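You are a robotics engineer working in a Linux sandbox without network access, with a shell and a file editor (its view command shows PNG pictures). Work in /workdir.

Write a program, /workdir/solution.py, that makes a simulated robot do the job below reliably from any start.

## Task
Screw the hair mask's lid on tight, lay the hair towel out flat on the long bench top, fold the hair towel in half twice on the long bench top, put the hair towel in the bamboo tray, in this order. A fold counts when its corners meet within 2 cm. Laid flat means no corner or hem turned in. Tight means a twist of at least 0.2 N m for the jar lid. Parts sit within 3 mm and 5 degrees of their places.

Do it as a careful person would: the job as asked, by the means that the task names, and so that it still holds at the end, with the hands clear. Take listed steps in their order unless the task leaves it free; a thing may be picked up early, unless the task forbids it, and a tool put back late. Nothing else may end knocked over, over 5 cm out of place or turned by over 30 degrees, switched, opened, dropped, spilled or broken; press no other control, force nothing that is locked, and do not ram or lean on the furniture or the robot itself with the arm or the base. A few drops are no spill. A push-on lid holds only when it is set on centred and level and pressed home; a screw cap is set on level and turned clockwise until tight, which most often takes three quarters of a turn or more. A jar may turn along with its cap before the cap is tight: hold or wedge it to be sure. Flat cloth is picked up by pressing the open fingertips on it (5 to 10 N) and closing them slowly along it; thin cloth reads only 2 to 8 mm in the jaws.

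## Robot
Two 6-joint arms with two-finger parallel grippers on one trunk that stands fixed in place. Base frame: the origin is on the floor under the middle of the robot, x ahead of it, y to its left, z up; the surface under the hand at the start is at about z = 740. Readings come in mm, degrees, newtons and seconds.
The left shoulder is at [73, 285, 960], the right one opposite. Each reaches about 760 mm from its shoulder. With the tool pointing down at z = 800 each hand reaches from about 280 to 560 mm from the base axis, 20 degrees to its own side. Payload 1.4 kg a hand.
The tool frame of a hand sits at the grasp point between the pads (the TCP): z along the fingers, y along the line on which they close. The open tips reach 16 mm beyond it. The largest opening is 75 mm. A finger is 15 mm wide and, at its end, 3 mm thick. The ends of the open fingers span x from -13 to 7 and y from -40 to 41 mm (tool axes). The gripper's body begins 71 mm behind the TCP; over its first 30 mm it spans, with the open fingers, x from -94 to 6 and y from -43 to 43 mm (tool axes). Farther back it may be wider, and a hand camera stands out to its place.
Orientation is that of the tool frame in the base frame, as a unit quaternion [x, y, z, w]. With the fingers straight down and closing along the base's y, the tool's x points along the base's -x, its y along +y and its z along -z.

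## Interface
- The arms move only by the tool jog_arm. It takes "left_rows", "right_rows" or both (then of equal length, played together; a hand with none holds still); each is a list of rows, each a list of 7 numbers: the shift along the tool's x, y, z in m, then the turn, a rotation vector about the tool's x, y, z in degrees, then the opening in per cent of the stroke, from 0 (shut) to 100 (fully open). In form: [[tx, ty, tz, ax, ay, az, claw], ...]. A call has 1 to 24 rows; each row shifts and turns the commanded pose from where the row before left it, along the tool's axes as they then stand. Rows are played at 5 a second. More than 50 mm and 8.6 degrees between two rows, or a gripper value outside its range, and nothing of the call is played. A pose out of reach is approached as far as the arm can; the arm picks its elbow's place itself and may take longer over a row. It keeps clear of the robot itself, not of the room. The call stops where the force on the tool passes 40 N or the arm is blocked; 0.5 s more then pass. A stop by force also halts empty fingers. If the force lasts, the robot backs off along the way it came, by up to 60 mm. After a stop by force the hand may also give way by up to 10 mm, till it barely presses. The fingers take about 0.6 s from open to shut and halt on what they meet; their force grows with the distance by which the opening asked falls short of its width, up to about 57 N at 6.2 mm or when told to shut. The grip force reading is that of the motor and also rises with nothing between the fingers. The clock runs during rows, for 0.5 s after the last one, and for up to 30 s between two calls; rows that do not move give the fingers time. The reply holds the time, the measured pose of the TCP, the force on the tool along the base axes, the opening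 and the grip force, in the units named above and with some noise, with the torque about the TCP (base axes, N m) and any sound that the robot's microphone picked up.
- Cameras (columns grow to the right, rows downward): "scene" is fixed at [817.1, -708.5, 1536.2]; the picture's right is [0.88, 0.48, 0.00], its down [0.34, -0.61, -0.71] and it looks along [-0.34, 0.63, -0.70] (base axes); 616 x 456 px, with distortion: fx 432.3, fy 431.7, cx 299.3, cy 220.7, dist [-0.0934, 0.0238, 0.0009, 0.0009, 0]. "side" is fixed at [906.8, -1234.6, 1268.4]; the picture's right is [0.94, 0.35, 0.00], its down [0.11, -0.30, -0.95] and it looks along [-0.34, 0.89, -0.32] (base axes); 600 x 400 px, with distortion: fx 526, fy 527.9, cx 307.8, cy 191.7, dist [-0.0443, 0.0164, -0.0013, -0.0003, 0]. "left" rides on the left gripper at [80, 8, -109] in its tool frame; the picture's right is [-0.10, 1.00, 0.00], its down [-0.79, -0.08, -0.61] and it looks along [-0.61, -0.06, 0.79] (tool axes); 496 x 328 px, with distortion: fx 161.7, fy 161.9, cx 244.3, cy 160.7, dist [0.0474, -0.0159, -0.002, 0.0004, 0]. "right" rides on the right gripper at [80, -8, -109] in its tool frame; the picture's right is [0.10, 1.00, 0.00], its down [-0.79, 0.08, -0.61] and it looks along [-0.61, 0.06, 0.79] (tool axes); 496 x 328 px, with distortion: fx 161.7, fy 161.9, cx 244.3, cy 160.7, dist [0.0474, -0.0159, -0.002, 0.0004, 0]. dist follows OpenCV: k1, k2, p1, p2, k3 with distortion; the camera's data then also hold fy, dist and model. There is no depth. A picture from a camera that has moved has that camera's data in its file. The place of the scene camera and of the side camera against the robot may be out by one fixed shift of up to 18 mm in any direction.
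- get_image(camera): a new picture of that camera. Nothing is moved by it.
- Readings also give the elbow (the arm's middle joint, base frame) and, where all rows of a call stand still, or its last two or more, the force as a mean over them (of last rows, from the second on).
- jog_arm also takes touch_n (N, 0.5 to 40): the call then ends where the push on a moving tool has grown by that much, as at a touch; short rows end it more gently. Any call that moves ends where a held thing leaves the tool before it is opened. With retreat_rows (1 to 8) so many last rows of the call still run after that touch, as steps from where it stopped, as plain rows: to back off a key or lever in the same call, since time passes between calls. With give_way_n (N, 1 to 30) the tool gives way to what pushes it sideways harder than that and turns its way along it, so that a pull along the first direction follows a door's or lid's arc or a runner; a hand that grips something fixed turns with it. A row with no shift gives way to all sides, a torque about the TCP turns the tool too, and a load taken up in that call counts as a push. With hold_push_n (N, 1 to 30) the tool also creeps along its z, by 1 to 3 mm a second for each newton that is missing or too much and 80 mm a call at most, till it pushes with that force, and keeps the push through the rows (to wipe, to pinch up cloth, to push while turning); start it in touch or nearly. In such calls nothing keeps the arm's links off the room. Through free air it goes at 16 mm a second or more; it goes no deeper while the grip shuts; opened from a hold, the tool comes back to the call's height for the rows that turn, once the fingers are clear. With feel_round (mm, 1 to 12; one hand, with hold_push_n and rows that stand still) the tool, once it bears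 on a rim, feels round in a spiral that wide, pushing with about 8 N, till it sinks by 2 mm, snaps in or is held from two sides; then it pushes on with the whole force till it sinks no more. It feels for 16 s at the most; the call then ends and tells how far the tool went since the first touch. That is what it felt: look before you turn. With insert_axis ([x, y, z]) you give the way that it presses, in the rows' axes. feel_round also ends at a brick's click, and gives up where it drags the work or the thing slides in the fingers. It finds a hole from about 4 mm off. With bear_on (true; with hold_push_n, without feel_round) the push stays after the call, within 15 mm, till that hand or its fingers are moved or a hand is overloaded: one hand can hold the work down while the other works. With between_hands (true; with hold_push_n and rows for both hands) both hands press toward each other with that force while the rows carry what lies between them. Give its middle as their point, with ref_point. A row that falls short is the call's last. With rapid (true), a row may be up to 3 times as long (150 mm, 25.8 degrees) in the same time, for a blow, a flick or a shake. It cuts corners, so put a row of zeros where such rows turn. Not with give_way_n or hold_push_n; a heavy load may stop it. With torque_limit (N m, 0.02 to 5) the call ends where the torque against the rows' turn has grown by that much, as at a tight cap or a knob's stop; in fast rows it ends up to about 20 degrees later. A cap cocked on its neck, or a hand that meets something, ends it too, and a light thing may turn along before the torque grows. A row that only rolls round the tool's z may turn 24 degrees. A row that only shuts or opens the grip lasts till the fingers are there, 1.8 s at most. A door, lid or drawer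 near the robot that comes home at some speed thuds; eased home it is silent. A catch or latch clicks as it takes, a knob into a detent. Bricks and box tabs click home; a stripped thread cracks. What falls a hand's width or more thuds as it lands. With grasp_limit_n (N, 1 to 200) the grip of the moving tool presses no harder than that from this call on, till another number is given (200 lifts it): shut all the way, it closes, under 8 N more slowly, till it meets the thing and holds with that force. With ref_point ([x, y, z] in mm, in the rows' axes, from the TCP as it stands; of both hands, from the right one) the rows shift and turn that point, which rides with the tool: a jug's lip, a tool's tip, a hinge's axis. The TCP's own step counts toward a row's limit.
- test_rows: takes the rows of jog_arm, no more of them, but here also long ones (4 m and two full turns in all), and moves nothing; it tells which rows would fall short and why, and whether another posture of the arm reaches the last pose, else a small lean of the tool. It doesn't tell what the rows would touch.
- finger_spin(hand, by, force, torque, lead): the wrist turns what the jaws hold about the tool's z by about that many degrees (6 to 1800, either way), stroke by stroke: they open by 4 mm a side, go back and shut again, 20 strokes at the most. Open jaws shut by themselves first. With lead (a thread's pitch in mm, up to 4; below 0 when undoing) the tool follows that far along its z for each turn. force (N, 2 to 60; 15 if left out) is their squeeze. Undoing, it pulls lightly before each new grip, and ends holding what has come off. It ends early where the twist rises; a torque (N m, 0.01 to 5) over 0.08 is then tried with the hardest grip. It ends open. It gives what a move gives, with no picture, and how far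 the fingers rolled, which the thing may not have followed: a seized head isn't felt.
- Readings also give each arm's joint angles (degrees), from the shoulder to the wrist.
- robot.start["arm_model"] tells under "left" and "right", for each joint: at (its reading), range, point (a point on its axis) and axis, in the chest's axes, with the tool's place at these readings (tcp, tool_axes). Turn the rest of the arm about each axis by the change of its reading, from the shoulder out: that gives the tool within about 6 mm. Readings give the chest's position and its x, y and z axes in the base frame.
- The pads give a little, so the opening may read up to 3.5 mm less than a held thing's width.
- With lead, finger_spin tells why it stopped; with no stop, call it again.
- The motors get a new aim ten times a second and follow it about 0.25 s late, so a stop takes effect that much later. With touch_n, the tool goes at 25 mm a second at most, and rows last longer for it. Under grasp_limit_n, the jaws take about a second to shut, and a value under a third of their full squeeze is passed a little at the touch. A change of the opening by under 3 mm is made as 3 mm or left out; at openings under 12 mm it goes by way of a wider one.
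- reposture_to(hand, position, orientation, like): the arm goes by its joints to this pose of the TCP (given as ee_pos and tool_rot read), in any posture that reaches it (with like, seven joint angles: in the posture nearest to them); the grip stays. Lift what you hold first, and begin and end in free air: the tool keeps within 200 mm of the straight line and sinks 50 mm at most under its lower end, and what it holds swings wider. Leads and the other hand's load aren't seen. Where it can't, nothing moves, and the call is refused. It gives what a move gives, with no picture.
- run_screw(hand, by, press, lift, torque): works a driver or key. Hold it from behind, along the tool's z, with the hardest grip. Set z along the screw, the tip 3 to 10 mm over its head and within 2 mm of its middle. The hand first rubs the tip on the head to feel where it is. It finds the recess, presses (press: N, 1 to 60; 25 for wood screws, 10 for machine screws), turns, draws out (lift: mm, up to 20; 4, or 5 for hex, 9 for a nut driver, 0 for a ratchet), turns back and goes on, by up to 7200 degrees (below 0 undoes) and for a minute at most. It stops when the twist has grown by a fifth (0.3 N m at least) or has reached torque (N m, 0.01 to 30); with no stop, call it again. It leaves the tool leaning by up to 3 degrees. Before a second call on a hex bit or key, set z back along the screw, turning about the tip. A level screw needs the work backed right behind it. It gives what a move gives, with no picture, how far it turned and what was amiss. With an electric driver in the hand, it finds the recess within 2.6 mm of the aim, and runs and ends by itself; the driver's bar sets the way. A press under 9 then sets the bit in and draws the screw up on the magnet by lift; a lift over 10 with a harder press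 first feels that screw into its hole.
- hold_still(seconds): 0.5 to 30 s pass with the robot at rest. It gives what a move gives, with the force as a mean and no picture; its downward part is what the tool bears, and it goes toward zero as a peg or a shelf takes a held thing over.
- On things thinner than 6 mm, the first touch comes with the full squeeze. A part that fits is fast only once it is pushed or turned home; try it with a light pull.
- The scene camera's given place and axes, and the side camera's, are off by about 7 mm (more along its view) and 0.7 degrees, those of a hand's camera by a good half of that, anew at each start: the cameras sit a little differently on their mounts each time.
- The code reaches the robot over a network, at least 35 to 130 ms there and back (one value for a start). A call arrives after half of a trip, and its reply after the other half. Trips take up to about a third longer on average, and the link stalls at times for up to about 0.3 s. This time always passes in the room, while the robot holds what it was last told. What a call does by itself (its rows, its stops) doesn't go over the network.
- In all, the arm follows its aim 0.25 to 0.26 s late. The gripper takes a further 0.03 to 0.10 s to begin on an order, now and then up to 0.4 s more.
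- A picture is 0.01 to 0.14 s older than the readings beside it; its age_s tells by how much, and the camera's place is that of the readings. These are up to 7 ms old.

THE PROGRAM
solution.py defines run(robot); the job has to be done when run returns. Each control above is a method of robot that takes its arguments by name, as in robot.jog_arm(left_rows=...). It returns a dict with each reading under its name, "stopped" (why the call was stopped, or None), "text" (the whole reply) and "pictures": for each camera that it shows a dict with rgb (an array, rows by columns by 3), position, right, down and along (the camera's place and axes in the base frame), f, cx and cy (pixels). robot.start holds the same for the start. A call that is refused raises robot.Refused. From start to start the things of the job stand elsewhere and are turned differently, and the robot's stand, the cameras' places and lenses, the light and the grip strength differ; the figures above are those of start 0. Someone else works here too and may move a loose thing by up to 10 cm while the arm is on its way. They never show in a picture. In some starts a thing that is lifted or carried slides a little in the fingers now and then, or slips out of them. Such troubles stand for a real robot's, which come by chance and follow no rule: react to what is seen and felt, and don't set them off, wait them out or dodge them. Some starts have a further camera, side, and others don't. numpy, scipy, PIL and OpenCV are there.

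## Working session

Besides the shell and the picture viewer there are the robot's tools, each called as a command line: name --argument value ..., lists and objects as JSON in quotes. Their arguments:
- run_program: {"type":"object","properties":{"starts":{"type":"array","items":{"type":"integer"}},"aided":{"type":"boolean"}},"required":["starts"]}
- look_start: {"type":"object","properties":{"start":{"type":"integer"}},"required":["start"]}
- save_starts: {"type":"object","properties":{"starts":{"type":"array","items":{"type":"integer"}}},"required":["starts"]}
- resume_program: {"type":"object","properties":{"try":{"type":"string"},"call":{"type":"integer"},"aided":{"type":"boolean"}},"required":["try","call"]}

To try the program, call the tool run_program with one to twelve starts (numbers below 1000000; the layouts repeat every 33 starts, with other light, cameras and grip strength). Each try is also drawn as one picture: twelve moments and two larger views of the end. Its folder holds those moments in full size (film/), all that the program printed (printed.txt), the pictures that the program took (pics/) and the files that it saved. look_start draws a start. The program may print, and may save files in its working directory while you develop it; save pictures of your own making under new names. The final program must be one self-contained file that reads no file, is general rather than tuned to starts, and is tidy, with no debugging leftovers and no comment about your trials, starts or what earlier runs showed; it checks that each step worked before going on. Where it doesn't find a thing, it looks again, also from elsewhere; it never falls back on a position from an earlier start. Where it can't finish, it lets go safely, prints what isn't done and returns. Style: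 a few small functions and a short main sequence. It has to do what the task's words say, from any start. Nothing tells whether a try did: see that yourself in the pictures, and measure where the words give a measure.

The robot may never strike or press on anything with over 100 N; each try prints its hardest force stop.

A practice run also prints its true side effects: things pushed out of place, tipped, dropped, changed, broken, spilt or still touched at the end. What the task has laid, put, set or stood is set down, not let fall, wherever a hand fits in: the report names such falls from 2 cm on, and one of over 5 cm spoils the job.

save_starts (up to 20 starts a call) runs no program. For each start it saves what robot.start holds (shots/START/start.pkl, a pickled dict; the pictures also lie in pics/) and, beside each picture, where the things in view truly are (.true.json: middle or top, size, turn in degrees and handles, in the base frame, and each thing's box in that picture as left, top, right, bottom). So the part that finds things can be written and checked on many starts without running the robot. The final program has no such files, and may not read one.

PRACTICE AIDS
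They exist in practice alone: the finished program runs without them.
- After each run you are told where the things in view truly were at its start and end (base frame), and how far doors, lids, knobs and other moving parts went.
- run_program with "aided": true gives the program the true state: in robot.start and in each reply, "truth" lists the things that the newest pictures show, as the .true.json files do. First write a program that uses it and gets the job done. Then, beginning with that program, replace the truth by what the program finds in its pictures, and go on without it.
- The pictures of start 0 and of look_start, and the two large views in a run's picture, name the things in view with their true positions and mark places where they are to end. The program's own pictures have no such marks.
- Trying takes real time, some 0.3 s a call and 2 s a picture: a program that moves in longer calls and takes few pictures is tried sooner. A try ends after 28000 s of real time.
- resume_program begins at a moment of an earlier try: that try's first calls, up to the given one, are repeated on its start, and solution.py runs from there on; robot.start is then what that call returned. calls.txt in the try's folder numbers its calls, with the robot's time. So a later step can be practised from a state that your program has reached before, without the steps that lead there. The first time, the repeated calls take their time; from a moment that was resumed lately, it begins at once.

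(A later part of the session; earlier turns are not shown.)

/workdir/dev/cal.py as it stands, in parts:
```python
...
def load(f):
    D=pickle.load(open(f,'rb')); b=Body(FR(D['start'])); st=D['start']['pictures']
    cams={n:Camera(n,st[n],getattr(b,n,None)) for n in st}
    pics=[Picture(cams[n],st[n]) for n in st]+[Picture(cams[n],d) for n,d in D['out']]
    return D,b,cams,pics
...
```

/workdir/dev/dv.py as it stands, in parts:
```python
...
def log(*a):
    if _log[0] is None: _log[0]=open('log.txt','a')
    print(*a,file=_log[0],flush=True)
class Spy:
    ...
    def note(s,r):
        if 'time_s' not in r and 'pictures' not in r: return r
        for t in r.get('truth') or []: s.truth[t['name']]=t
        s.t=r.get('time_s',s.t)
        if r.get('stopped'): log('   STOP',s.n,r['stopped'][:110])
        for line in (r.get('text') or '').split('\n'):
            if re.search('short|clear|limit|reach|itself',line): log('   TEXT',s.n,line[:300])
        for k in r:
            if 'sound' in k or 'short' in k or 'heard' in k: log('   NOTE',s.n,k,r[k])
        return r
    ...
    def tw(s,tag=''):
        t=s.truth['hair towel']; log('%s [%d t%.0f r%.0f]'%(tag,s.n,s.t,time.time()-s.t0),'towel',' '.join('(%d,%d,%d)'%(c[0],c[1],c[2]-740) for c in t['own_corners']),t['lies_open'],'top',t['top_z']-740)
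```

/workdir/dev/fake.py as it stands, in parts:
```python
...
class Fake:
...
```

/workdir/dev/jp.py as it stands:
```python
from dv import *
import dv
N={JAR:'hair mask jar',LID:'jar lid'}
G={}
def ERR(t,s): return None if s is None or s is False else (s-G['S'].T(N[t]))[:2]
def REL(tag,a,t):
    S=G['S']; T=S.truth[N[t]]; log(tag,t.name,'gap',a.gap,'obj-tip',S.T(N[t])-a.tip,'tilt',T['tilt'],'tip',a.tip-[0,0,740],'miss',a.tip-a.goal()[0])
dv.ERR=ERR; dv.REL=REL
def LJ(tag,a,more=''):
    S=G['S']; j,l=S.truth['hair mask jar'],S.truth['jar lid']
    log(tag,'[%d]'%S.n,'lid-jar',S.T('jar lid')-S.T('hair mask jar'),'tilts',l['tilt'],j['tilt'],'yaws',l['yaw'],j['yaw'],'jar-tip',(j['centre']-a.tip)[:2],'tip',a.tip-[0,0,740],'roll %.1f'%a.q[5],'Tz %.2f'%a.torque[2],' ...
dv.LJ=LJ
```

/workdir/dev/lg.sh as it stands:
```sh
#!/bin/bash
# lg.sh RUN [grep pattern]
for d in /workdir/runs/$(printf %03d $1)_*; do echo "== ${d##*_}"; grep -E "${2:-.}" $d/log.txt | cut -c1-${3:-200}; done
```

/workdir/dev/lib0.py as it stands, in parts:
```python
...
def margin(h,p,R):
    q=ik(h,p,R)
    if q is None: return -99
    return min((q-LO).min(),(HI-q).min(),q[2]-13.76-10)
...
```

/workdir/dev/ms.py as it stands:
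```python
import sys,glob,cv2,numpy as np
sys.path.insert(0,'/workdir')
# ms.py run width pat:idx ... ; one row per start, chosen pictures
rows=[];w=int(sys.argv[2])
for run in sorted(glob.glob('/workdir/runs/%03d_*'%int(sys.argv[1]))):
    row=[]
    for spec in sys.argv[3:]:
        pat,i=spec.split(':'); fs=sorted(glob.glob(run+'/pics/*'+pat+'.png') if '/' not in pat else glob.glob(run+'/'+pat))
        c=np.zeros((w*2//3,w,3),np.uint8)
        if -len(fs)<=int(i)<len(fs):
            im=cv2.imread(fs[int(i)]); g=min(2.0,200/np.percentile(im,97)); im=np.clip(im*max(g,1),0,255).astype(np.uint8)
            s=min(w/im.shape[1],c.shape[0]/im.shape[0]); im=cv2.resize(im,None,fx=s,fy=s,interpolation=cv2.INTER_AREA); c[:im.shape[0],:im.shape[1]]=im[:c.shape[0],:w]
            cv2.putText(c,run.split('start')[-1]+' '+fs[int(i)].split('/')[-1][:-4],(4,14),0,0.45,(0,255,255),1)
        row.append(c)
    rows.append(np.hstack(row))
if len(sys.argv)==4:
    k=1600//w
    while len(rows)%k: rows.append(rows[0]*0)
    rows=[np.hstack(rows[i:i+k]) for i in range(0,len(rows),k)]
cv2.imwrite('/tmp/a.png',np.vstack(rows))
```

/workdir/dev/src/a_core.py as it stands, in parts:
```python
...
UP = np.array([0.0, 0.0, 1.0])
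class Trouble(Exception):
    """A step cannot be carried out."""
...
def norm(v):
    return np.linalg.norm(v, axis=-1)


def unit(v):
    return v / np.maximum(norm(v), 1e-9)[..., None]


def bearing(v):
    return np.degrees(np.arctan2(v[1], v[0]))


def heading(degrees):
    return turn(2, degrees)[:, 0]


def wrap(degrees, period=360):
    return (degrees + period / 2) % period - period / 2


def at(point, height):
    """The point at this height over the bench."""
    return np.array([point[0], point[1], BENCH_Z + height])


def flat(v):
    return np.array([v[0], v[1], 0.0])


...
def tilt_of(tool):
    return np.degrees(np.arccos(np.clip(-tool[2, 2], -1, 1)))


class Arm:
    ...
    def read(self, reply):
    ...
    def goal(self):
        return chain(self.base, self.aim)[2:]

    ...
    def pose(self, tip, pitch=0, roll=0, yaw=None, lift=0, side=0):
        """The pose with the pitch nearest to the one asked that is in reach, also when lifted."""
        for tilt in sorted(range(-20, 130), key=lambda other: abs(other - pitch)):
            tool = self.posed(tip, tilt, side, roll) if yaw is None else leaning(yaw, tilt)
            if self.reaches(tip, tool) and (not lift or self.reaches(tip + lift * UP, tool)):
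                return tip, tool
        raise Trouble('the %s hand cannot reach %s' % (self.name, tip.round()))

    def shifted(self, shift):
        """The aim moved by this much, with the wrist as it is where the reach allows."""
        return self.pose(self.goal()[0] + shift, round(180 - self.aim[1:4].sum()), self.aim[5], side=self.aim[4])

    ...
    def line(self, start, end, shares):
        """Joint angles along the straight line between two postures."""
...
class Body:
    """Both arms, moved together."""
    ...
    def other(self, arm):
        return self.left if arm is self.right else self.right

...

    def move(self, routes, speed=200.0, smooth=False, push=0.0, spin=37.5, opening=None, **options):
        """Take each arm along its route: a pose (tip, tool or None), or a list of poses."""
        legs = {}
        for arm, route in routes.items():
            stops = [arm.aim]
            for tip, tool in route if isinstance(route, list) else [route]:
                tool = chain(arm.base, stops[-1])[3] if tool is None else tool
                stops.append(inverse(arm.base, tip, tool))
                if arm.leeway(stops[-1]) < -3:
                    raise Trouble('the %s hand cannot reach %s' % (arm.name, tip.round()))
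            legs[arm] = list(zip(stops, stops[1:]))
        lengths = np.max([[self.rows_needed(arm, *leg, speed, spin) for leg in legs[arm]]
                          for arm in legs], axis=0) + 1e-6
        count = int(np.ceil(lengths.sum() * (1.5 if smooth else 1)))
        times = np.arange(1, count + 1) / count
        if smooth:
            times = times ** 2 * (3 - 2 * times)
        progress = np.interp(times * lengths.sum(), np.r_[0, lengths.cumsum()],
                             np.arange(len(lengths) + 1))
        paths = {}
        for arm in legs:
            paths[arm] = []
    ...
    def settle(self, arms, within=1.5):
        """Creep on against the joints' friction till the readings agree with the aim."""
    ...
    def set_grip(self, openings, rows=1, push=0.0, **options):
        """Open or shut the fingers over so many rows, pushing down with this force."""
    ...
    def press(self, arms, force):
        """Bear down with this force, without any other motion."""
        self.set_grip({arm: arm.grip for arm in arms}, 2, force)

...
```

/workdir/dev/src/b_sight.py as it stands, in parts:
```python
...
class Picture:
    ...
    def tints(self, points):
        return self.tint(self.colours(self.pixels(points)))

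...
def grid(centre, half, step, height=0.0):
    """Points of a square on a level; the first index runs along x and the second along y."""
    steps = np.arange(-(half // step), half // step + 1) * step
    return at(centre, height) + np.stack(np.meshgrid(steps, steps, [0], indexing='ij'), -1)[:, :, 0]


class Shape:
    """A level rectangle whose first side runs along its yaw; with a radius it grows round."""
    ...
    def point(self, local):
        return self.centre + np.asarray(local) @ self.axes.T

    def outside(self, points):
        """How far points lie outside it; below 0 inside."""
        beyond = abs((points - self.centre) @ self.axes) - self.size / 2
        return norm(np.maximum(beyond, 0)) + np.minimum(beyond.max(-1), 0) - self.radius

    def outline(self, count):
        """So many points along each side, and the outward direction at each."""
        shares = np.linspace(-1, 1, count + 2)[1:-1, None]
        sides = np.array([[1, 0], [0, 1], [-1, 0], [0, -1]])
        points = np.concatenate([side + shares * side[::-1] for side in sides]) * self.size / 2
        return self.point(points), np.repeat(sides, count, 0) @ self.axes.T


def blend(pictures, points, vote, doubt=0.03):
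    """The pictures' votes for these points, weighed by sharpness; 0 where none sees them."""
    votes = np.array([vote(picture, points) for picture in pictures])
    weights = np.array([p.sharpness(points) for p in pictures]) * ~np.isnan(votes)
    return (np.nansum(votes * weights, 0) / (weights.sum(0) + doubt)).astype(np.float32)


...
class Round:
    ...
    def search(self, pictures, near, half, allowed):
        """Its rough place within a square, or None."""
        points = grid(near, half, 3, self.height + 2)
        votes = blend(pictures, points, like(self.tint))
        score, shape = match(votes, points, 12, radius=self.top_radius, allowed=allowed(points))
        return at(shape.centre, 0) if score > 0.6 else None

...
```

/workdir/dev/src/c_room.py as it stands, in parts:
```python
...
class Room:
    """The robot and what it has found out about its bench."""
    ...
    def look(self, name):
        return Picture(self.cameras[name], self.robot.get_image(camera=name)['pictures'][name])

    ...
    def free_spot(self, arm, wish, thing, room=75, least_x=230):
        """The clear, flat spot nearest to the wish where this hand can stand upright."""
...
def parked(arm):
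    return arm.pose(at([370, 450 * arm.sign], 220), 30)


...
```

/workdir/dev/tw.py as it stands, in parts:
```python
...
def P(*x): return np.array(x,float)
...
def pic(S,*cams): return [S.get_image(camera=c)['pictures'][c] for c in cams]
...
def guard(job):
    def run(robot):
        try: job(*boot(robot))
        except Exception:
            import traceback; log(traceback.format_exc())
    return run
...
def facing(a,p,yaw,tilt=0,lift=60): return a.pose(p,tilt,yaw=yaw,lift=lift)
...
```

```bash
cd /workdir; dev/lg.sh 25 . 150 | grep -v "^ *[~^]\+$"; python3 dev/ms.py 25 320 scene:-5 scene:-4 scene:-3 scene:-2 scene:-1
```

```text
== start13
pinch [('right', 8.2, 10)]
hang [34 t53 r107] towel (497,-14,462) (555,51,403) (621,33,343) (575,-17,389) 0.14 top 632.0
take 2 left 0.0 [ 2.3 -6.3 24.1] hang [147.  198.3 277.2 215.8] off [ 113.9    6.1 -252.6]
hang2 [45 t72 r161] towel (519,-56,366) (461,-6,585) (482,35,523) (516,-91,319) 0.13 top 587.0
take 3 right 0.0 [-1.1 -9.2 19.6] hang [240.1  73.7 102.7 287.5] off [ -12.3  -69.1 -278.8]
diag 283.53982553680567
diag [54 t85 r196] towel (547,47,82) (552,39,304) (572,74,228) (561,-31,29) 0.12 top 321.0
flaps [56 t89 r208] towel (468,106,3) (361,46,104) (397,80,30) (546,-63,29) 0.27 top 123.0
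let go [58 t94 r219] towel (468,106,3) (361,47,104) (397,80,30) (546,-63,29) 0.27 top 123.0
   TEXT 62 right hand out of reach, approached as far as the arm can: row 1 (row 1: the arm would meet the other arm; short by 9.0 mm and 1.0 degrees)
   TEXT 63 right hand out of reach, approached as far as the arm can: row 1 (row 1: the arm would meet the other arm; short by 49.0 mm and 2.0 degrees
   TEXT 64 right hand out of reach, approached as far as the arm can: row 1 (row 1: the arm would meet the other arm; short by 51.0 mm and 2.0 degrees
   TEXT 65 right hand out of reach, approached as far as the arm can: row 1 (row 1: the arm would meet the other arm; short by 48.0 mm and 3.0 degrees
   TEXT 66 right hand out of reach, approached as far as the arm can: row 1 (row 1: the arm would meet the other arm; short by 49.0 mm and 3.0 degrees
   TEXT 67 right hand out of reach, approached as far as the arm can: row 1 (row 1: the arm would meet the other arm; short by 47.0 mm and 3.0 degrees
   TEXT 68 right hand out of reach, approached as far as the arm can: row 1 (row 1: the arm would meet the other arm; short by 50.0 mm and 3.0 degrees
   TEXT 69 right hand out of reach, approached as far as the arm can: row 1 (row 1: the arm would meet the other arm; short by 52.0 mm and 3.0 degrees
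   TEXT 70 right hand out of reach, approached as far as the arm can: row 1 (row 1: the arm would meet the other arm; short by 52.0 mm and 3.0 degrees
   TEXT 71 right hand out of reach, approached as far as the arm can: row 1 (row 1: the arm would meet the other arm; short by 49.0 mm and 3.0 degrees
   TEXT 72 right hand out of reach, approached as far as the arm can: row 1 (row 1: the arm would meet the other arm; short by 50.0 mm and 3.0 degrees
   TEXT 73 right hand out of reach, approached as far as the arm can: row 1 (row 1: the arm would meet the other arm; short by 48.0 mm and 4.0 degrees
   TEXT 74 right hand out of reach, approached as far as the arm can: row 1 (row 1: the arm would meet the other arm; short by 48.0 mm and 4.0 degrees
   TEXT 75 right hand out of reach, approached as far as the arm can: row 1 (row 1: the arm would meet the other arm; short by 52.0 mm and 4.0 degrees
   TEXT 76 right hand out of reach, approached as far as the arm can: row 1 (row 1: the arm would meet the other arm; short by 46.0 mm and 4.0 degrees
   TEXT 77 right hand out of reach, approached as far as the arm can: row 1 (row 1: the arm would meet the other arm; short by 53.0 mm and 4.0 degrees
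   TEXT 78 right hand out of reach, approached as far as the arm can: row 1 (row 1: the arm would meet the other arm; short by 49.0 mm and 4.0 degrees
   TEXT 79 right hand out of reach, approached as far as the arm can: row 1 (row 1: the arm would meet the other arm; short by 50.0 mm and 3.0 degrees
pinch [('right', 0.0, 2)]
   TEXT 81 left hand out of reach, approached as far as the arm can: row 1 (row 1: the arm would meet the other arm; short by 7.0 mm and 1.0 degrees)
   TEXT 81 right hand out of reach, approached as far as the arm can: row 1 (row 1: the arm would meet the other arm; short by 50.0 mm and 3.0 degrees
   STOP 82 stopped in row 1 (left hand): the arm was blocked (hand on the other arm); the commanded pose is now the measu
   TEXT 82 left hand out of reach, approached as far as the arm can: row 1 (row 1: the arm would meet the other arm; short by 23.0 mm and 4.0 degrees)
   TEXT 82 right hand out of reach, approached as far as the arm can: row 1 (row 1: the arm would meet the other arm; short by 28.0 mm and 4.0 degrees
edge [82 t114 r274] towel (469,106,3) (351,60,93) (396,86,24) (538,-65,29) 0.28 top 112.0
laid [85 t124 r292] towel (452,165,5) (342,101,95) (382,119,9) (542,-24,3) 0.29 top 112.0
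flat [87 t131 r299] towel (452,165,5) (264,110,3) (391,128,10) (542,-24,3) 0.34 top 53.0
pinch [('left', 3.3, 1), ('right', 7.8, 16)]
   TEXT 100 right hand out of reach, approached as far as the arm can: row 1 (row 1: the arm would meet the other arm; short by 45.0 mm and 6.0 degree
   TEXT 101 left hand out of reach, approached as far as the arm can: row 3 (row 3: the arm would meet the other arm; short by 10.0 mm and 2.0 degrees
   TEXT 102 left hand out of reach, approached as far as the arm can: row 5 (row 5: the arm would meet the other arm; short by 25.0 mm and 4.0 degrees
   TEXT 103 left hand out of reach, approached as far as the arm can: row 3 (row 3: the arm would meet the other arm; short by 25.0 mm and 1.0 degrees
   TEXT 104 left hand out of reach, approached as far as the arm can: row 1 (row 1: the arm would meet the other arm; short by 23.0 mm and 1.0 degrees
   TEXT 104 right hand out of reach, approached as far as the arm can: row 1 (row 1: the arm would meet the other arm; short by 5.0 mm and 0.0 degrees
edge [105 t150 r342] towel (403,-9,275) (364,22,43) (365,-195,108) (390,-141,284) 0.13 top 310.0
[3.2, 6.4]
   TEXT 107 right hand out of reach, approached as far as the arm can: row 3 (row 3: the arm would meet the other arm; short by 5.0 mm and 1.0 degrees
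   TEXT 108 right hand out of reach, approached as far as the arm can: row 1 (row 1: the arm would meet the other arm; short by 3.0 mm and 0.0 degrees
   TEXT 109 left hand out of reach, approached as far as the arm can: row 1 (row 1: the arm would meet the other arm; short by 9.0 mm and 2.0 degrees)
   TEXT 109 right hand out of reach, approached as far as the arm can: row 1 (row 1: the arm would meet the other arm; short by 24.0 mm and 3.0 degree
   TEXT 110 left hand out of reach, approached as far as the arm can: row 1 (row 1: the arm would meet the other arm; short by 37.0 mm and 5.0 degrees
   TEXT 111 left hand out of reach, approached as far as the arm can: row 1 (row 1: the arm would meet the other arm; short by 46.0 mm and 4.0 degrees
   TEXT 111 right hand out of reach, approached as far as the arm can: row 1 (row 1: the arm would meet the other arm; short by 19.0 mm and 1.0 degree
   TEXT 112 left hand out of reach, approached as far as the arm can: row 2 (row 2: the arm would meet the other arm; short by 19.0 mm and 0.0 degrees
   TEXT 113 left hand out of reach, approached as far as the arm can: row 1 (row 1: the arm would meet the other arm; short by 15.0 mm and 0.0 degrees
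laid [114 t160 r374] towel (659,-4,8) (402,70,7) (400,-167,3) (641,-136,6) 0.47 top 34.0
flat [117 t164 r382] towel (655,22,5) (401,70,7) (403,-168,3) (656,-165,3) 0.5 top 29.0
== start15
pinch [('right', 6.7, 10)]
hang [33 t54 r86] towel (516,-7,444) (523,65,376) (595,11,334) (513,-33,392) 0.14 top 630.0
take 2 left 31.7 [-17.5   8.5  45.8] hang [155.  225.  279.5 213. ] off [ 124.4  -12.4 -250. ]
hang2 [44 t72 r130] towel (431,12,401) (477,10,588) (436,-65,251) (399,-81,186) 0.13 top 611.0
   TEXT 45 right hand out of reach, approached as far as the arm can: row 4 (row 4: the arm would meet the robot's body; short by 9.0 mm and 1.0 degre
take 3 right 0.0 [  6.7 -12.   -2.9] hang [233.   58.1 363.9 434.1] off [ -95.7  -64.2 -418.5]
diag 427.8625906158091
diag [53 t85 r162] towel (478,96,137) (556,118,300) (540,81,3) (469,-4,8) 0.13 top 341.0
flaps [55 t90 r178] towel (400,119,3) (364,122,99) (539,80,5) (464,-2,11) 0.27 top 139.0
let go [57 t95 r189] towel (400,119,3) (364,122,99) (539,80,5) (464,-2,11) 0.27 top 139.0
pinch [('right', 8.6, 24)]
edge [69 t115 r249] towel (540,-45,182) (547,74,322) (580,-205,123) (605,-226,161) 0.16 top 368.0
laid [72 t121 r263] towel (383,4,3) (342,80,91) (511,-167,5) (529,-223,3) 0.31 top 140.0
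flat [74 t127 r280] towel (372,445,125) (369,443,261) (498,381,14) (499,295,8) 0.2 top 327.0
   STOP 86 stopped in row 3 (right hand): the arm was blocked (hand on something outside); the commanded pose is now the 
   STOP 87 stopped in row 24 (right hand): the arm was blocked (hand on something outside); the commanded pose is now the
pinch [('left', 1.9, 3), ('right', 0.0, 71)]
edge [90 t152 r334] towel (445,-87,162) (399,-1,304) (385,135,12) (489,229,8) 0.22 top 361.0
[1.7, 0.0]
laid [92 t157 r348] towel (530,-76,5) (641,-3,34) (385,119,31) (475,217,8) 0.34 top 96.0
flat [95 t161 r361] towel (536,-89,7) (620,5,19) (386,118,34) (474,216,8) 0.41 top 54.0
== start5
pinch [('right', 6.6, 15)]
hang [33 t54 r88] towel (509,3,446) (615,12,418) (600,-12,342) (541,-38,384) 0.12 top 633.0
take 2 left 26.6 [ -9.6 -23.1  33.2] hang [148.3 204.3 271.6 223. ] off [  97.1  -57.6 -247.1]
hang2 [44 t72 r138] towel (393,15,491) (468,-32,544) (361,-63,164) (446,-73,149) 0.11 top 612.0
take 3 right 1.1 [10.7  1.9 10.7] hang [182.6  92.9 461.8 464.4] off [ -72.5  -67.7 -453.7]
diag 452.495711678097
diag [53 t85 r178] towel (492,93,209) (586,98,277) (609,-178,22) (630,-268,268) 0.27 top 341.0
flaps [55 t89 r191] towel (315,104,7) (398,94,88) (611,-153,11) (418,-272,77) 0.6 top 137.0
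let go [57 t94 r200] towel (316,104,7) (398,93,87) (610,-151,12) (391,-301,12) 0.65 top 137.0
pinch [('right', 6.7, 11)]
edge [69 t112 r240] towel (488,129,263) (591,83,325) (636,-243,338) (574,-250,84) 0.3 top 377.0
laid [72 t118 r256] towel (333,157,44) (374,81,79) (433,-243,36) (564,-206,3) 0.53 top 125.0
flat [74 t138 r295] towel (387,410,268) (381,518,275) (463,304,15) (566,396,8) 0.21 top 342.0
Traceback (most recent call last):
  File "/workdir/dev/tw.py", line 39, in run
    try: job(*boot(robot))
  File "solution.py", line 5, in run
    cx,cy=AREA[startno()]; flatten(S,room,b,cx,cy); relay(S,b,cx,cy)
  File "/workdir/dev/tw.py", line 105, in relay
    ok,u,v=far_pinch(S,b,opening); L,R=b.arms; w=norm(L.goal()[0]-R.goal()[0])/2+4
  File "/workdir/dev/tw.py", line 102, in far_pinch
    b.move({a:facing(a,at(p,80),y) for a,(p,q,y) in T.items()}); pic(S,'left','right')
  File "/workdir/dev/tw.py", line 44, in facing
    def facing(a,p,yaw,tilt=0,lift=60): return a.pose(p,tilt,yaw=yaw,lift=lift)
  File "/workdir/dev/src/a_core.py", line 170, in pose
    raise Trouble('the %s hand cannot reach %s' % (self.name, tip.round()))
dv.Trouble: the right hand cannot reach [538. 389. 820.]
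== start7
pinch [('right', 6.5, 14)]
hang [33 t61 r114] towel (535,10,449) (561,49,410) (604,-28,387) (491,-38,410) 0.13 top 638.0
take 2 left 27.2 [ -6.2 -10.9  23.1] hang [142.7 202.2 230.1 190.2] off [  95.5  -55.  -202. ]
hang2 [44 t84 r178] towel (423,-36,449) (452,-21,520) (405,-66,240) (449,-73,211) 0.12 top 615.0
take 3 right 2.7 [ 9.4 -1.4  7.5] hang [190.2 117.4 374.1 399. ] off [ -53.8  -68.5 -389.4]
diag 388.628403616232
diag [53 t98 r216] towel (505,2,177) (559,20,234) (615,-264,280) (635,-288,271) 0.27 top 344.0
flaps [55 t102 r229] towel (357,6,3) (369,45,34) (410,-268,63) (425,-294,50) 0.29 top 140.0
let go [57 t107 r241] towel (355,10,3) (369,43,35) (373,-272,24) (431,-296,3) 0.35 top 138.0
pinch [('right', 3.7, 0)]
edge [68 t122 r282] towel (513,24,212) (572,44,279) (610,-243,127) (629,-317,319) 0.22 top 384.0
laid [71 t128 r300] towel (365,47,5) (355,60,27) (597,-151,7) (414,-320,11) 0.54 top 127.0
flat [73 t140 r323] towel (363,57,3) (382,55,4) (595,-149,7) (421,-345,11) 0.63 top 67.0
pinch [('left', 4.1, 6), ('right', 4.8, 12)]
edge [85 t156 r354] towel (482,-10,108) (412,-13,263) (412,-216,275) (334,-256,76) 0.23 top 299.0
[4.1, 4.8]
laid [87 t161 r367] towel (482,73,3) (627,-33,3) (656,-210,4) (430,-274,3) 0.58 top 39.0
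flat [90 t165 r375] towel (482,73,3) (632,-31,3) (655,-239,4) (431,-274,3) 0.63 top 37.0
```

View /tmp/a.png

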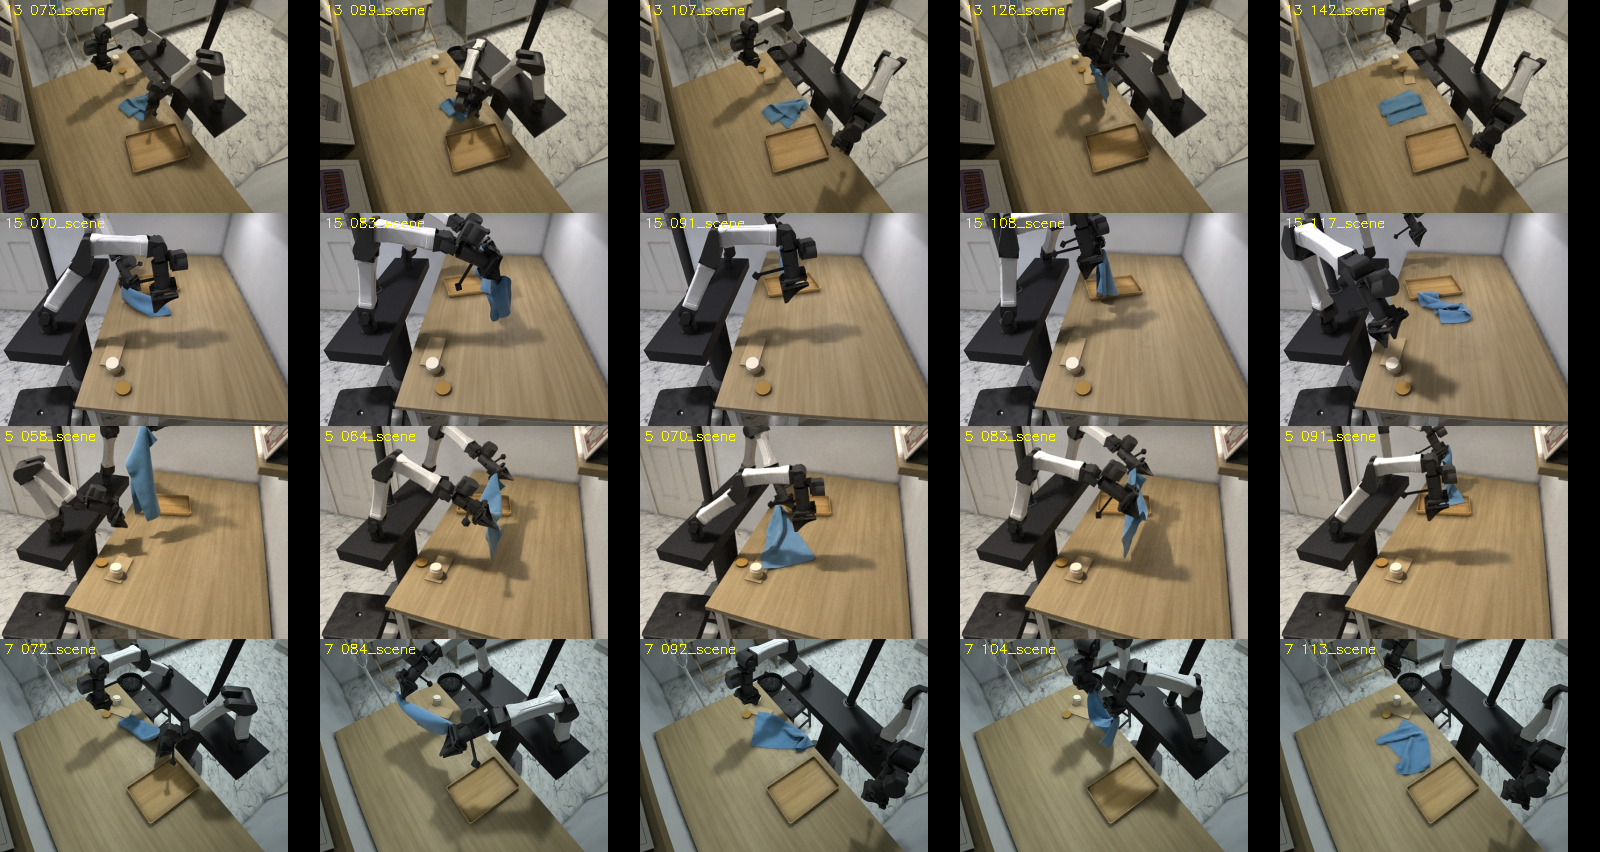

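```bash
cd /workdir; cat > dev/src/e_towel.py <<'E'


# ----------------------------------------------------------------- the towel

WIDTH, LENGTH = 250.0, 450.0


def find_site(room):
    """Where the towel can lie flat with its corners in reach: x of the shape points away."""
    centres, best = grid([450, 0], 420, 10).reshape(-1, 3), (np.inf, None)
    for yaw in range(-30, 61, 5):
        frame = Shape([0, 0], yaw, (WIDTH, LENGTH))
        hem = centres[:, None] + frame.outline(11)[0] - frame.centre
        margins = [room.tray.outside(hem) - 40, room.board.outside(hem) - 22, -room.bench.outside(hem) - 30,
                   norm(hem - room.places[JAR]) - 100]
        cost = abs(yaw) / 3 + 6 * sum(np.maximum(-margin.min(1), 0) for margin in margins)
        for arm in room.body.arms:
            near, far = (centres + frame.point([x, 195 * arm.sign]) - frame.centre for x in (-116, 116))
            reach = norm((far - arm.base)[:, :2])
            cost += np.maximum(reach - 520, 0) / 2 + 4 * np.maximum(reach - 630, 0)
            cost += 4 * np.maximum(300 - near[:, 0], 0) + 4 * np.maximum(300 - norm((near - arm.base)[:, :2]), 0)
            cost += norm((centres - arm.base)[:, :2]) / 50
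        if cost.min() < best[0]:
            best = cost.min(), Shape(centres[cost.argmin()], yaw, (WIDTH, LENGTH))
    return best[1]
E
cat > dev/t_site.py <<'E'
import sys; sys.path.insert(0,'/workdir/dev')
from dv import *; import json
class B: arms=[Arm('left'),Arm('right')]
def rooms():
  for s in range(33):
    T={}
    for k in (s,s+33):
      for f in glob.glob('/workdir/shots/%d/**/*.true.json'%k,recursive=True):
        for t in json.load(open(f)): T[t['name']]=t
    if 'bamboo tray' not in T: continue
    r=Room.__new__(Room); r.body=B
    r.bench=Shape(T['long bench top']['top'],T['long bench top']['yaw']+90,BENCH_SIZE)
    r.tray=Shape(T['bamboo tray']['centre'],T['bamboo tray']['yaw']+90,TRAY_SIZE); r.board=Shape(T['jar board']['centre'],T['jar board']['yaw'],BOARD_SIZE)
    c=np.array(T['hair towel']['corners'])[:,:2]; ce,sz,yw=cv2.minAreaRect(c.astype(np.float32)); r.heap=Shape(ce,yw,sz); r.places={}
    r.places[JAR]=r.free_spot(B.arms[1],[180,-600],JAR,55)
    yield s,r
if __name__=='__main__':
  for s,r in rooms():
    S=find_site(r); hem=S.outline(11)[0]
    print(s,S.centre[:2],S.yaw,'tray %.0f board %.0f jar %.0f'%(r.tray.outside(hem).min(),r.board.outside(hem).min(),norm(hem-r.places[JAR]).min()),r.places[JAR][:2],'far',np.array([norm((S.point([116,195*a.sign])-a.base)[:2]) for a in B.arms]).round(),'near',np.array([norm((S.point([-116,195*a.sign])-a.base)[:2]) for a in B.arms]).round())
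E
python3 dev/t_site.py 2>&1 | tail -34
```

```text
Traceback (most recent call last):
  File "/workdir/dev/t_site.py", line 18, in <module>
    for s,r in rooms():
               ~~~~~^^
  File "/workdir/dev/t_site.py", line 9, in rooms
    for t in json.load(open(f)): T[t['name']]=t
                                   ~^^^^^^^^
TypeError: string indices must be integers, not 'str'
```

```bash
cd /workdir; sed -i "s/for t in json.load(open(f)): T/for t in (lambda d:d if isinstance(d,list) else d['things'])(json.load(open(f))): T/" dev/t_site.py; python3 dev/t_site.py 2>&1 | tail -34
```

```text
0 [490. -80.] 15 tray 49 board 25 jar 272 [ 270. -530.] far [517. 596.] near [347. 368.]
1 [ 480. -100.] 20 tray 41 board 22 jar 263 [ 270. -530.] far [495. 598.] near [354. 378.]
2 [ 450. -180.] 5 tray 158 board 21 jar 125 [ 320. -530.] far [561. 526.] near [392. 303.]
3 [ 420. -270.] 0 tray 114 board 13 jar 115 [ 270. -600.] far [606. 504.] near [447. 295.]
4 [ 470. -210.] 15 tray 42 board 21 jar 215 [ 270. -600.] far [554. 577.] near [430. 371.]
5 [510. -80.] 20 tray 55 board 19 jar 297 [ 270. -530.] far [517. 630.] near [362. 408.]
6 [ 490. -160.] 25 tray 63 board 26 jar 271 [ 270. -580.] far [510. 618.] near [411. 416.]
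7 [ 440. -250.] 0 tray 150 board 25 jar 106 [ 320. -580.] far [610. 517.] near [442. 301.]
8 [ 470. -120.] 10 tray 42 board 30 jar 282 [ 230. -580.] far [533. 558.] near [361. 331.]
9 [ 420. -270.] 0 tray 119 board 7 jar 115 [ 270. -600.] far [606. 504.] near [447. 295.]
10 [450. 330.] -10 tray 79 board 22 jar 173 [370. -60.] far [575. 629.] near [393. 518.]
11 [490. -90.] 25 tray 42 board 20 jar 286 [ 270. -530.] far [482. 623.] near [357. 408.]
12 [ 540. -150.] 10 tray 46 board 21 jar 250 [ 270. -530.] far [609. 628.] near [433. 404.]
13 [ 550. -130.] 5 tray 43 board 22 jar 257 [ 270. -530.] far [630. 623.] near [434. 393.]
15 [ 490. -110.] 20 tray 43 board 27 jar 261 [ 270. -530.] far [508. 607.] near [368. 389.]
16 [ 500. -120.] 20 tray 50 board 25 jar 260 [ 270. -530.] far [521. 617.] near [382. 400.]
17 [ 440. -220.] 5 tray 48 board 47 jar 193 [ 230. -600.] far [573. 523.] near [417. 308.]
18 [ 440. -290.] 5 tray 45 board 25 jar 159 [ 230. -620.] far [615. 541.] near [475. 342.]
19 [ 500. -100.] 20 tray 51 board 23 jar 275 [ 270. -530.] far [514. 618.] near [368. 398.]
21 [510. -80.] 20 tray 57 board 25 jar 297 [ 270. -530.] far [517. 630.] near [362. 408.]
22 [ 470. -240.] 15 tray 43 board 31 jar 223 [ 230. -600.] far [571. 581.] near [455. 383.]
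23 [490. -60.] 15 tray 40 board 24 jar 287 [ 270. -530.] far [512. 598.] near [335. 369.]
24 [ 490. -160.] 25 tray 62 board 22 jar 271 [ 270. -580.] far [510. 618.] near [411. 416.]
25 [ 460. -160.] 10 tray 49 board 22 jar 245 [ 230. -580.] far [541. 549.] near [383. 328.]
27 [ 450. -200.] 10 tray 43 board 41 jar 224 [ 230. -600.] far [551. 543.] near [408. 329.]
28 [ 500. -120.] 20 tray 49 board 21 jar 260 [ 270. -530.] far [521. 617.] near [382. 400.]
29 [ 470. -150.] 15 tray 46 board 23 jar 259 [ 270. -600.] far [525. 573.] near [383. 355.]
30 [ 490. -180.] 25 tray 40 board 31 jar 271 [ 270. -600.] far [519. 618.] near [428. 421.]
32 [ 480. -110.] 20 tray 44 board 25 jar 255 [ 270. -530.] far [499. 598.] near [361. 379.]
```

```bash
cd /workdir; python3 - <<'E'
p='dev/src/e_towel.py'; s=open(p).read()
s=s.replace("hem = centres[:, None] + frame.outline(11)[0] - frame.centre","""lattice = list(itertools.product(np.linspace(-0.5, 0.5, 6) * WIDTH, np.linspace(-0.5, 0.5, 10) * LENGTH))
        hem = centres[:, None] + frame.point(lattice) - frame.centre""")
s+='''

def cloth(picture, points):
    """A vote that is 1 on the towel and -1 off it."""
    return np.clip((TOWEL_TINT / 2 - 0.01 - picture.tints(points)) / 0.06, -1, 1)


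class Patch:
    """The towel as pictures show it from above, within a square."""

    def __init__(self, room, pictures, centre, half, height=5.0):
        self.grid = grid(centre, half, 2, height)
        self.votes = blend(pictures, self.grid, cloth, 0.002)
        blue = ((self.votes > 0) & (room.bench.outside(self.grid) < 0)).astype(np.uint8)
        blue = cv2.morphologyEx(blue, cv2.MORPH_OPEN, np.ones((2, 2), np.uint8))
        blue[:-1, :-1] = blue[1:, 1:]
        _, labels, stats, _ = cv2.connectedComponentsWithStats(blue)
        large = np.flatnonzero(stats[1:, cv2.CC_STAT_AREA] > 100) + 1
        self.mask = np.isin(labels, large)
        self.points = self.grid[self.mask]

    def tip(self, direction):
        """The point that sticks out farthest in this direction."""
        return self.points[(self.points @ direction).argmax()]

    def around(self, point, radius):
        return self.points[norm(self.points - point) < radius]


def hover(body, targets, height=105.0):
    """Bring each hand over its (point, yaw), a little beyond it so that its camera sees the place."""
    body.move({arm: arm.pose(at(point + 25 * heading(yaw), height), 5, yaw=yaw)
               for arm, (point, yaw) in targets.items()})


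def find_end(room, arm, guess, direction):
    """A place for a pinch just inside the towel's farthest tip in this direction, or None."""
    for _ in range(5):
        arm.grip = 56
        hover(room.body, {arm: (guess, bearing(guess - arm.base))}, 130)
        patch = Patch(room, [room.look(arm.name)], guess, 240)
        if not len(patch.points):
            return None
        tip = patch.tip(direction)
        last, guess = guess, patch.around(tip, 55).mean(0)
        log('end',arm.name,tip[:2],guess[:2],NEAR(tip))
        if norm(flat(guess - last)) < 20:
            return guess
    return None


def pinch(body, places, opening, push=7.0):
    """Press the open fingertips on the cloth and close them along it. True if all hands hold it.

    Each hand has a (point, yaw, drift): the drift is its own way while it closes.
    """
    tools = {arm: arm.pose(at(point, 0), yaw=yaw, lift=40)[1] for arm, (point, yaw, _) in places.items()}

    def poses(height, share=0):
        return {arm: (at(point + share * drift, height + 8 * np.sin(np.radians(tilt_of(tools[arm])))), tools[arm])
                for arm, (point, _, drift) in places.items()}

    for arm in places:
        arm.grip = opening
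    body.move({arm: [poses(height)[arm] for height in (40, 14)] for arm in places}, speed=130)
    body.settle(places, 2.5)
    body.move(poses(4), speed=25, push=push)
    body.move(poses(4, 1), push=push, opening=0, rows=8)
    body.press(places, push)
    log('pinch',[(a.name,a.gap,round(tilt_of(a.tool))) for a in places])
    return all(arm.gap > 1.5 for arm in places)


def release(body, drifts, opening):
    """Open the fingers while they press lightly, which spreads the pinched cloth, and rise."""
    body.press(drifts, 3)
    body.move({arm: arm.shifted(drift) for arm, drift in drifts.items()}, push=3, opening=opening, rows=6)
    body.move({arm: arm.shifted(55 * UP) for arm in drifts}, speed=140)


def grab_end(room, arm, guess, direction):
    """Pinch the towel at its farthest tip in this direction. Returns the place."""
    for attempt in range(3):
        guess = find_end(room, arm, guess, direction)
        if guess is None:
            break
        point = guess - 8 * attempt * direction
        if pinch(room.body, {arm: (point, bearing(point - arm.base), np.zeros(3))}, 52 + 8 * attempt):
            return point
        release(room.body, {arm: np.zeros(3)}, 52)
    raise Trouble('the towel could not be pinched')


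def lay_tail(room, arm, site):
    """Let the towel hang from one hand, then draw it down so that its lowest corner trails.

    Returns about where that corner lies.
    """
    x = site.centre[0]
    y = arm.sign * max(arm.sign * site.centre[1] - 140, 300 - np.sqrt(650 ** 2 - (x - 60) ** 2))
    start = arm.goal()[0]
    rise = [arm.pose(at(start, 200), 25), arm.pose(at((start + at([x, y], 0)) / 2, 470), 70)]
    room.body.move({arm: rise + [arm.pose(at([x, y], 530), 75)]}, smooth=True, speed=240)
    TW('hang')
    room.body.move({arm: [arm.pose(at([x, y + arm.sign * along], height), pitch)
                          for along, height, pitch in ((25, 460, 65), (260, 250, 40), (470, 110, 20))]}, smooth=True)
    TW('tail')
    return at([x, y + 70 * arm.sign], 0)


def both(body, site, half, *stops):
    """Routes for hands that hold a line 2 * half long across the site: stops are (x, height, tilt)."""
    return {arm: [arm.pose(at(site.point([x, half * arm.sign]), height), tilt, yaw=site.yaw)
                  for x, height, tilt in stops] for arm in body.arms}


def stretch(body, site, half, stop):
    """Lift the cloth and draw the hands apart till it is taut. Returns half their distance."""
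    body.move(both(body, site, half, stop), smooth=True)
    while half < 260:
        half += 12
        body.move(both(body, site, half, stop), speed=60)
        taut = norm(body.left.tip - body.right.tip) / 2
        log('   stretch',half,taut,[a.gap for a in body.arms])
        if half - taut > 10:
            break
    return taut


def hold_diagonal(room, site):
    """Get two opposite corners into the hands. Returns the hand that gripped first."""
    body = room.body
    way = unit(flat(body.left.base - room.heap.centre))
    guess = room.heap.centre + 90 * way
    holder = min(body.arms, key=lambda arm: norm(guess - arm.base))
    body.move({body.other(holder): parked(body.other(holder))})
    grab_end(room, holder, guess, way)
    for _ in range(4):
        taker = body.other(holder)
        place = grab_end(room, taker, lay_tail(room, holder, site), heading(90 * taker.sign))
        apart = norm(flat(place - holder.tip))
        log('apart %.0f'%apart); TW('taken')
        if apart > 350:
            return holder
        body.set_grip({holder: 56}, 2)
        body.move({holder: [holder.shifted(70 * UP), parked(holder)], taker: [taker.shifted(30 * UP)] * 2})
        holder = taker
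    raise Trouble('the towel does not hang open')


def lay_edge(body, site, half, side):
    """Brush the hanging towel's free edge onto the bench and draw the held edge to this side."""
    stops = (-165, 250, 5), (-150, 215, 5), (-50, 120, 5), (60, 40, 5), (HELD, 9, 5)
    body.move(both(body, site, half, *[(side * x, height, tilt) for x, height, tilt in stops]), smooth=True, speed=160)
    TW('laid')
    release(body, {arm: site.axes[:, 1] * arm.sign * 22 for arm in body.arms}, 44)
    TW('released')


def open_out(room, site):
    """From a heap to a towel that lies open on the site."""
    body = room.body
    arm = hold_diagonal(room, site)
    half = stretch(body, site, 180, (100, 290, 35))
    TW('diagonal')
    body.move(both(body, site, half, (135, 215, 30), (-20, 80, 15), (-130, 14, 5)), smooth=True, speed=160)
    release(body, {arm: np.zeros(3)}, 52)
    TW('flaps')
    grab_end(room, arm, site.point([35, 120 * arm.sign]), heading(site.yaw + 16 * arm.sign))
    half = stretch(body, site, 155, (-130, 300, 10))
    TW('edge')
    lay_edge(body, site, half, 1)
'''
s=s.replace("WIDTH, LENGTH = 250.0, 450.0\n","WIDTH, LENGTH = 250.0, 450.0\nHELD = 112.0\n")
open(p,'w').write(s)
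p='dev/src/a_core.py'; s=open(p).read()
s=s.replace("spin=37.5, opening=None, **options):","spin=37.5, opening=None, rows=1, **options):")
s=s.replace("count = int(np.ceil(lengths.sum() * (1.5 if smooth else 1)))","count = max(rows, int(np.ceil(lengths.sum() * (1.5 if smooth else 1))))")
open(p,'w').write(s)
p='dev/dv.py'; s=open(p).read()
s=s.replace("""            if re.search('short|clear|limit|reach|itself',line): log('   TEXT',s.n,line[:300])
""","""            m=re.search(r'(\\w+) hand out of reach[^(]*\\((.*?);',line)
            if m and (m.group(1),m.group(2)[6:])!=getattr(s,'last',0): log('   SHORT',s.n,*m.groups())
            if m: s.last=(m.group(1),m.group(2)[6:])
""").replace("s.n=0;","s.n=0; s.last=0;").replace("r['stopped'][:110]","r['stopped'][:80]")
open(p,'w').write(s)
E
cat >> dev/jp.py <<'E'
def NEAR(p):
    C=G['S'].C(); i=norm((C-p)[:,:2]).argmin(); return 'corner %d off %s z %.0f'%(i,(C[i]-p)[:2],C[i,2]-740)
def TW(tag): G['S'].tw(tag)
dv.NEAR=NEAR; dv.TW=TW
E
python3 - <<'E'
p='/workdir/dev/tw.py'; s=open(p).read()
s=s[:s.index("HANG=P(")]
s=s.replace("log(traceback.format_exc())","log('ERROR',*[l.strip()[-90:] for l in traceback.format_exc().split('\\n') if 'File' in l or ': ' in l][-4:])")
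open(p,'w').write(s)
E
cat > solution.py <<'E'
import sys; sys.path.insert(0,'/workdir/dev')
from tw import *
@guard
def run(S,room,b):
    room.places[JAR]=P(250,-560,740); site=find_site(room); log('site',site.centre,site.yaw)
    open_out(room,site); pic(S,'left','right'); b.move({a:parked(a) for a in b.arms}); pic(S,'scene')
E
cat > dev/t_dry2.py <<'E'
import sys; sys.path.insert(0,'/workdir/dev'); sys.path.insert(0,'/workdir')
import os; os.chdir('/tmp')
from fake import *; import dv,jp,t_site
dv.log=dv.TW=lambda *a:None; dv.find_end=lambda room,arm,g,d:g
for s,r in t_site.rooms():
    if len(sys.argv)>1 and str(s) not in sys.argv: continue
    F=Fake(pickle.load(open('/workdir/shots/13/start.pkl','rb'))); F.hold=4
    r.robot=F; r.body=Body(F); site=find_site(r)
    try: open_out(r,site); print(s,site.centre[:2],site.yaw,round(F.t))
    except Trouble as e:
        import traceback; print(s,site.centre[:2],site.yaw,e,[l.name+':%d'%l.lineno for l in traceback.extract_tb(e.__traceback__)][1:4])
E
export OMP_NUM_THREADS=1 OPENBLAS_NUM_THREADS=1; python3 dev/t_dry2.py 0 3 7 9 10 13 18 30 2>&1 | tail
```

```text
0 [490. -80.] 15 86
3 [ 510. -230.] 25 the left hand cannot reach [ 327. -144. 1040.] ['open_out:197', 'stretch:146', 'both:140']
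7 [ 530. -180.] 30 the left hand cannot reach [ 340. -111. 1040.] ['open_out:197', 'stretch:146', 'both:140']
9 [ 530. -210.] 15 88
10 [450. 320.] -10 the right hand cannot reach [ 295.  190. 1040.] ['open_out:197', 'stretch:146', 'both:140']
13 [ 540. -140.] 10 86
18 [ 440. -300.] 5 88
30 [ 490. -180.] 20 the left hand cannot reach [ 315.  -79. 1040.] ['open_out:197', 'stretch:146', 'both:140']
```

```bash
cd /workdir; python3 - <<'E'
p='dev/src/e_towel.py'; s=open(p).read()
a=s.index("def both"); b=s.index("def stretch")
s=s[:a]+'''def facing(arm, point, yaw, tilt=0):
    """The hand with its jaws across this yaw; near the bench both fingertips are at one height."""
    if point[2] < BENCH_Z + 60:
        return arm.pose(point, tilt, yaw=yaw)
    return arm.pose(point, tilt, np.clip(wrap(yaw - bearing(point - arm.base)), -100, 100))


def both(body, site, half, *stops):
    """Routes for hands that hold a line 2 * half long across the site: stops are (x, height, tilt)."""
    return {arm: [facing(arm, at(site.point([x, half * arm.sign]), height), site.yaw, tilt)
                  for x, height, tilt in stops] for arm in body.arms}


'''+s[b:]
s=s.replace('''{arm: arm.pose(at(point + 25 * heading(yaw), height), 5, yaw=yaw)
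''','''{arm: facing(arm, at(point + 25 * heading(yaw), height), yaw, 5)
''')
open(p,'w').write(s)
E
export OMP_NUM_THREADS=1 OPENBLAS_NUM_THREADS=1; python3 dev/t_dry2.py 0 3 7 9 10 13 18 30 6 12 2>&1 | tail
```

```text
0 [490. -80.] 15 86
3 [ 510. -230.] 25 88
6 [ 490. -160.] 25 87
7 [ 530. -180.] 30 88
9 [ 530. -210.] 15 87
10 [450. 320.] -10 88
12 [ 540. -150.] 10 86
13 [ 540. -140.] 10 86
18 [ 440. -300.] 5 88
30 [ 490. -180.] 20 88
```

run_program --starts '[13,15,14,5]' --aided true

```text
start 13: the program ran to its end; ended at 32 s after 18 calls; force stops 0; side effects: hair towel is still touched; picture: runs/026_start13/film.png
truly, at the start (base frame, mm): hair mask jar middle [363.0, -487.0, 768.0], turned 156.0 degrees; jar lid middle [368.0, -353.0, 753.0], turned -7.0 degrees; hair towel middle [632.0, -355.0, 760.0], its own corners [[559.0, -262.0, 743.0], [686.0, -261.0, 743.0], [757.0, -326.0, 752.0], [597.0, -461.0, 750.0]], 28% lying open; long bench top top [635.0, 135.0, 740.0], turned -90.0 degrees; towel basket top [472.0, 290.0, 745.0], turned -104.0 degrees; jar board middle [343.0, -277.0, 744.0], turned -111.0 degrees; bamboo tray middle [472.0, 290.0, 755.0], turned -104.0 degrees
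truly, at the end (base frame, mm): hair mask jar middle [363.0, -487.0, 768.0], turned 156.0 degrees; jar lid middle [368.0, -353.0, 753.0], turned -7.0 degrees; hair towel middle [579.0, -390.0, 791.0], its own corners [[543.0, -435.0, 841.0], [553.0, -407.0, 786.0], [625.0, -210.0, 743.0], [565.0, -226.0, 767.0]], 30% lying open; long bench top top [635.0, 135.0, 740.0], turned -90.0 degrees; towel basket top [472.0, 290.0, 745.0], turned -104.0 degrees; jar board middle [343.0, -277.0, 744.0], turned -111.0 degrees; bamboo tray middle [472.0, 290.0, 755.0], turned -104.0 degrees

start 15: the program ran to its end; ended at 38 s after 18 calls; force stops 0; side effects: hair towel is still touched; picture: runs/026_start15/film.png
truly, at the start (base frame, mm): hair mask jar middle [346.0, -397.0, 773.0], turned 82.0 degrees; jar lid middle [396.0, -480.0, 747.0], turned -69.0 degrees; hair towel middle [619.0, -406.0, 760.0], its own corners [[561.0, -298.0, 743.0], [685.0, -320.0, 743.0], [686.0, -334.0, 762.0], [594.0, -508.0, 743.0]], 28% lying open; long bench top top [635.0, 135.0, 740.0], turned -90.0 degrees; towel basket top [464.0, 283.0, 745.0], turned -72.0 degrees; bamboo tray middle [464.0, 283.0, 755.0], turned -72.0 degrees; jar board middle [326.0, -295.0, 744.0], turned -94.0 degrees
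truly, at the end (base frame, mm): hair mask jar middle [346.0, -397.0, 773.0], turned 82.0 degrees; jar lid middle [396.0, -480.0, 747.0], turned -69.0 degrees; hair towel middle [516.0, -375.0, 787.0], its own corners [[491.0, -426.0, 833.0], [551.0, -495.0, 748.0], [503.0, -222.0, 747.0], [457.0, -257.0, 743.0]], 33% lying open; long bench top top [635.0, 135.0, 740.0], turned -90.0 degrees; towel basket top [464.0, 283.0, 745.0], turned -72.0 degrees; jar board middle [326.0, -295.0, 744.0], turned -94.0 degrees

start 14: the program ran to its end; ended at 161 s after 92 calls; force stops 0; side effects: none; picture: runs/026_start14/film.png
truly, at the start (base frame, mm): hair mask jar middle [458.0, -315.0, 768.0], turned -129.0 degrees; jar lid middle [313.0, -405.0, 752.0], turned 141.0 degrees; hair towel middle [648.0, -372.0, 758.0], its own corners [[640.0, -239.0, 752.0], [741.0, -302.0, 743.0], [776.0, -395.0, 753.0], [557.0, -466.0, 743.0]], 34% lying open; long bench top top [635.0, 135.0, 740.0], turned -90.0 degrees; towel basket top [465.0, 351.0, 745.0], turned -91.0 degrees; jar board middle [337.0, -303.0, 744.0], turned -110.0 degrees
truly, at the end (base frame, mm): hair mask jar middle [438.0, -354.0, 768.0], turned -101.0 degrees; jar lid middle [313.0, -405.0, 752.0], turned 141.0 degrees; hair towel middle [536.0, 18.0, 750.0], its own corners [[637.0, -212.0, 743.0], [482.0, -55.0, 743.0], [348.0, 172.0, 747.0], [545.0, 200.0, 746.0]], 46% lying open; long bench top top [635.0, 135.0, 740.0], turned -90.0 degrees; towel basket top [465.0, 351.0, 745.0], turned -91.0 degrees; jar board middle [337.0, -303.0, 744.0], turned -110.0 degrees; bamboo tray middle [465.0, 351.0, 755.0], turned -91.0 degrees

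start 5: the program ran to its end; ended at 34 s after 21 calls; force stops 0; side effects: hair towel is still touched; picture: runs/026_start5/film.png
truly, at the start (base frame, mm): hair mask jar middle [374.0, -342.0, 776.0], turned 74.0 degrees; jar lid middle [276.0, -288.0, 747.0], turned 75.0 degrees; hair towel middle [652.0, -396.0, 761.0], its own corners [[601.0, -285.0, 744.0], [724.0, -320.0, 743.0], [717.0, -341.0, 750.0], [602.0, -509.0, 743.0]], 28% lying open; long bench top top [635.0, 135.0, 740.0], turned -90.0 degrees; towel basket top [438.0, 315.0, 745.0], turned -77.0 degrees; jar board middle [371.0, -297.0, 744.0], turned -91.0 degrees; bamboo tray middle [438.0, 315.0, 755.0], turned -77.0 degrees
truly, at the end (base frame, mm): hair mask jar middle [374.0, -342.0, 776.0], turned 74.0 degrees; jar lid middle [276.0, -288.0, 747.0], turned 75.0 degrees; hair towel middle [519.0, -302.0, 784.0], its own corners [[502.0, -395.0, 842.0], [553.0, -300.0, 781.0], [578.0, -98.0, 743.0], [508.0, -211.0, 742.0]], 30% lying open; long bench top top [635.0, 135.0, 740.0], turned -90.0 degrees; towel basket top [438.0, 315.0, 745.0], turned -77.0 degrees; jar board middle [371.0, -297.0, 744.0], turned -91.0 degrees
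```

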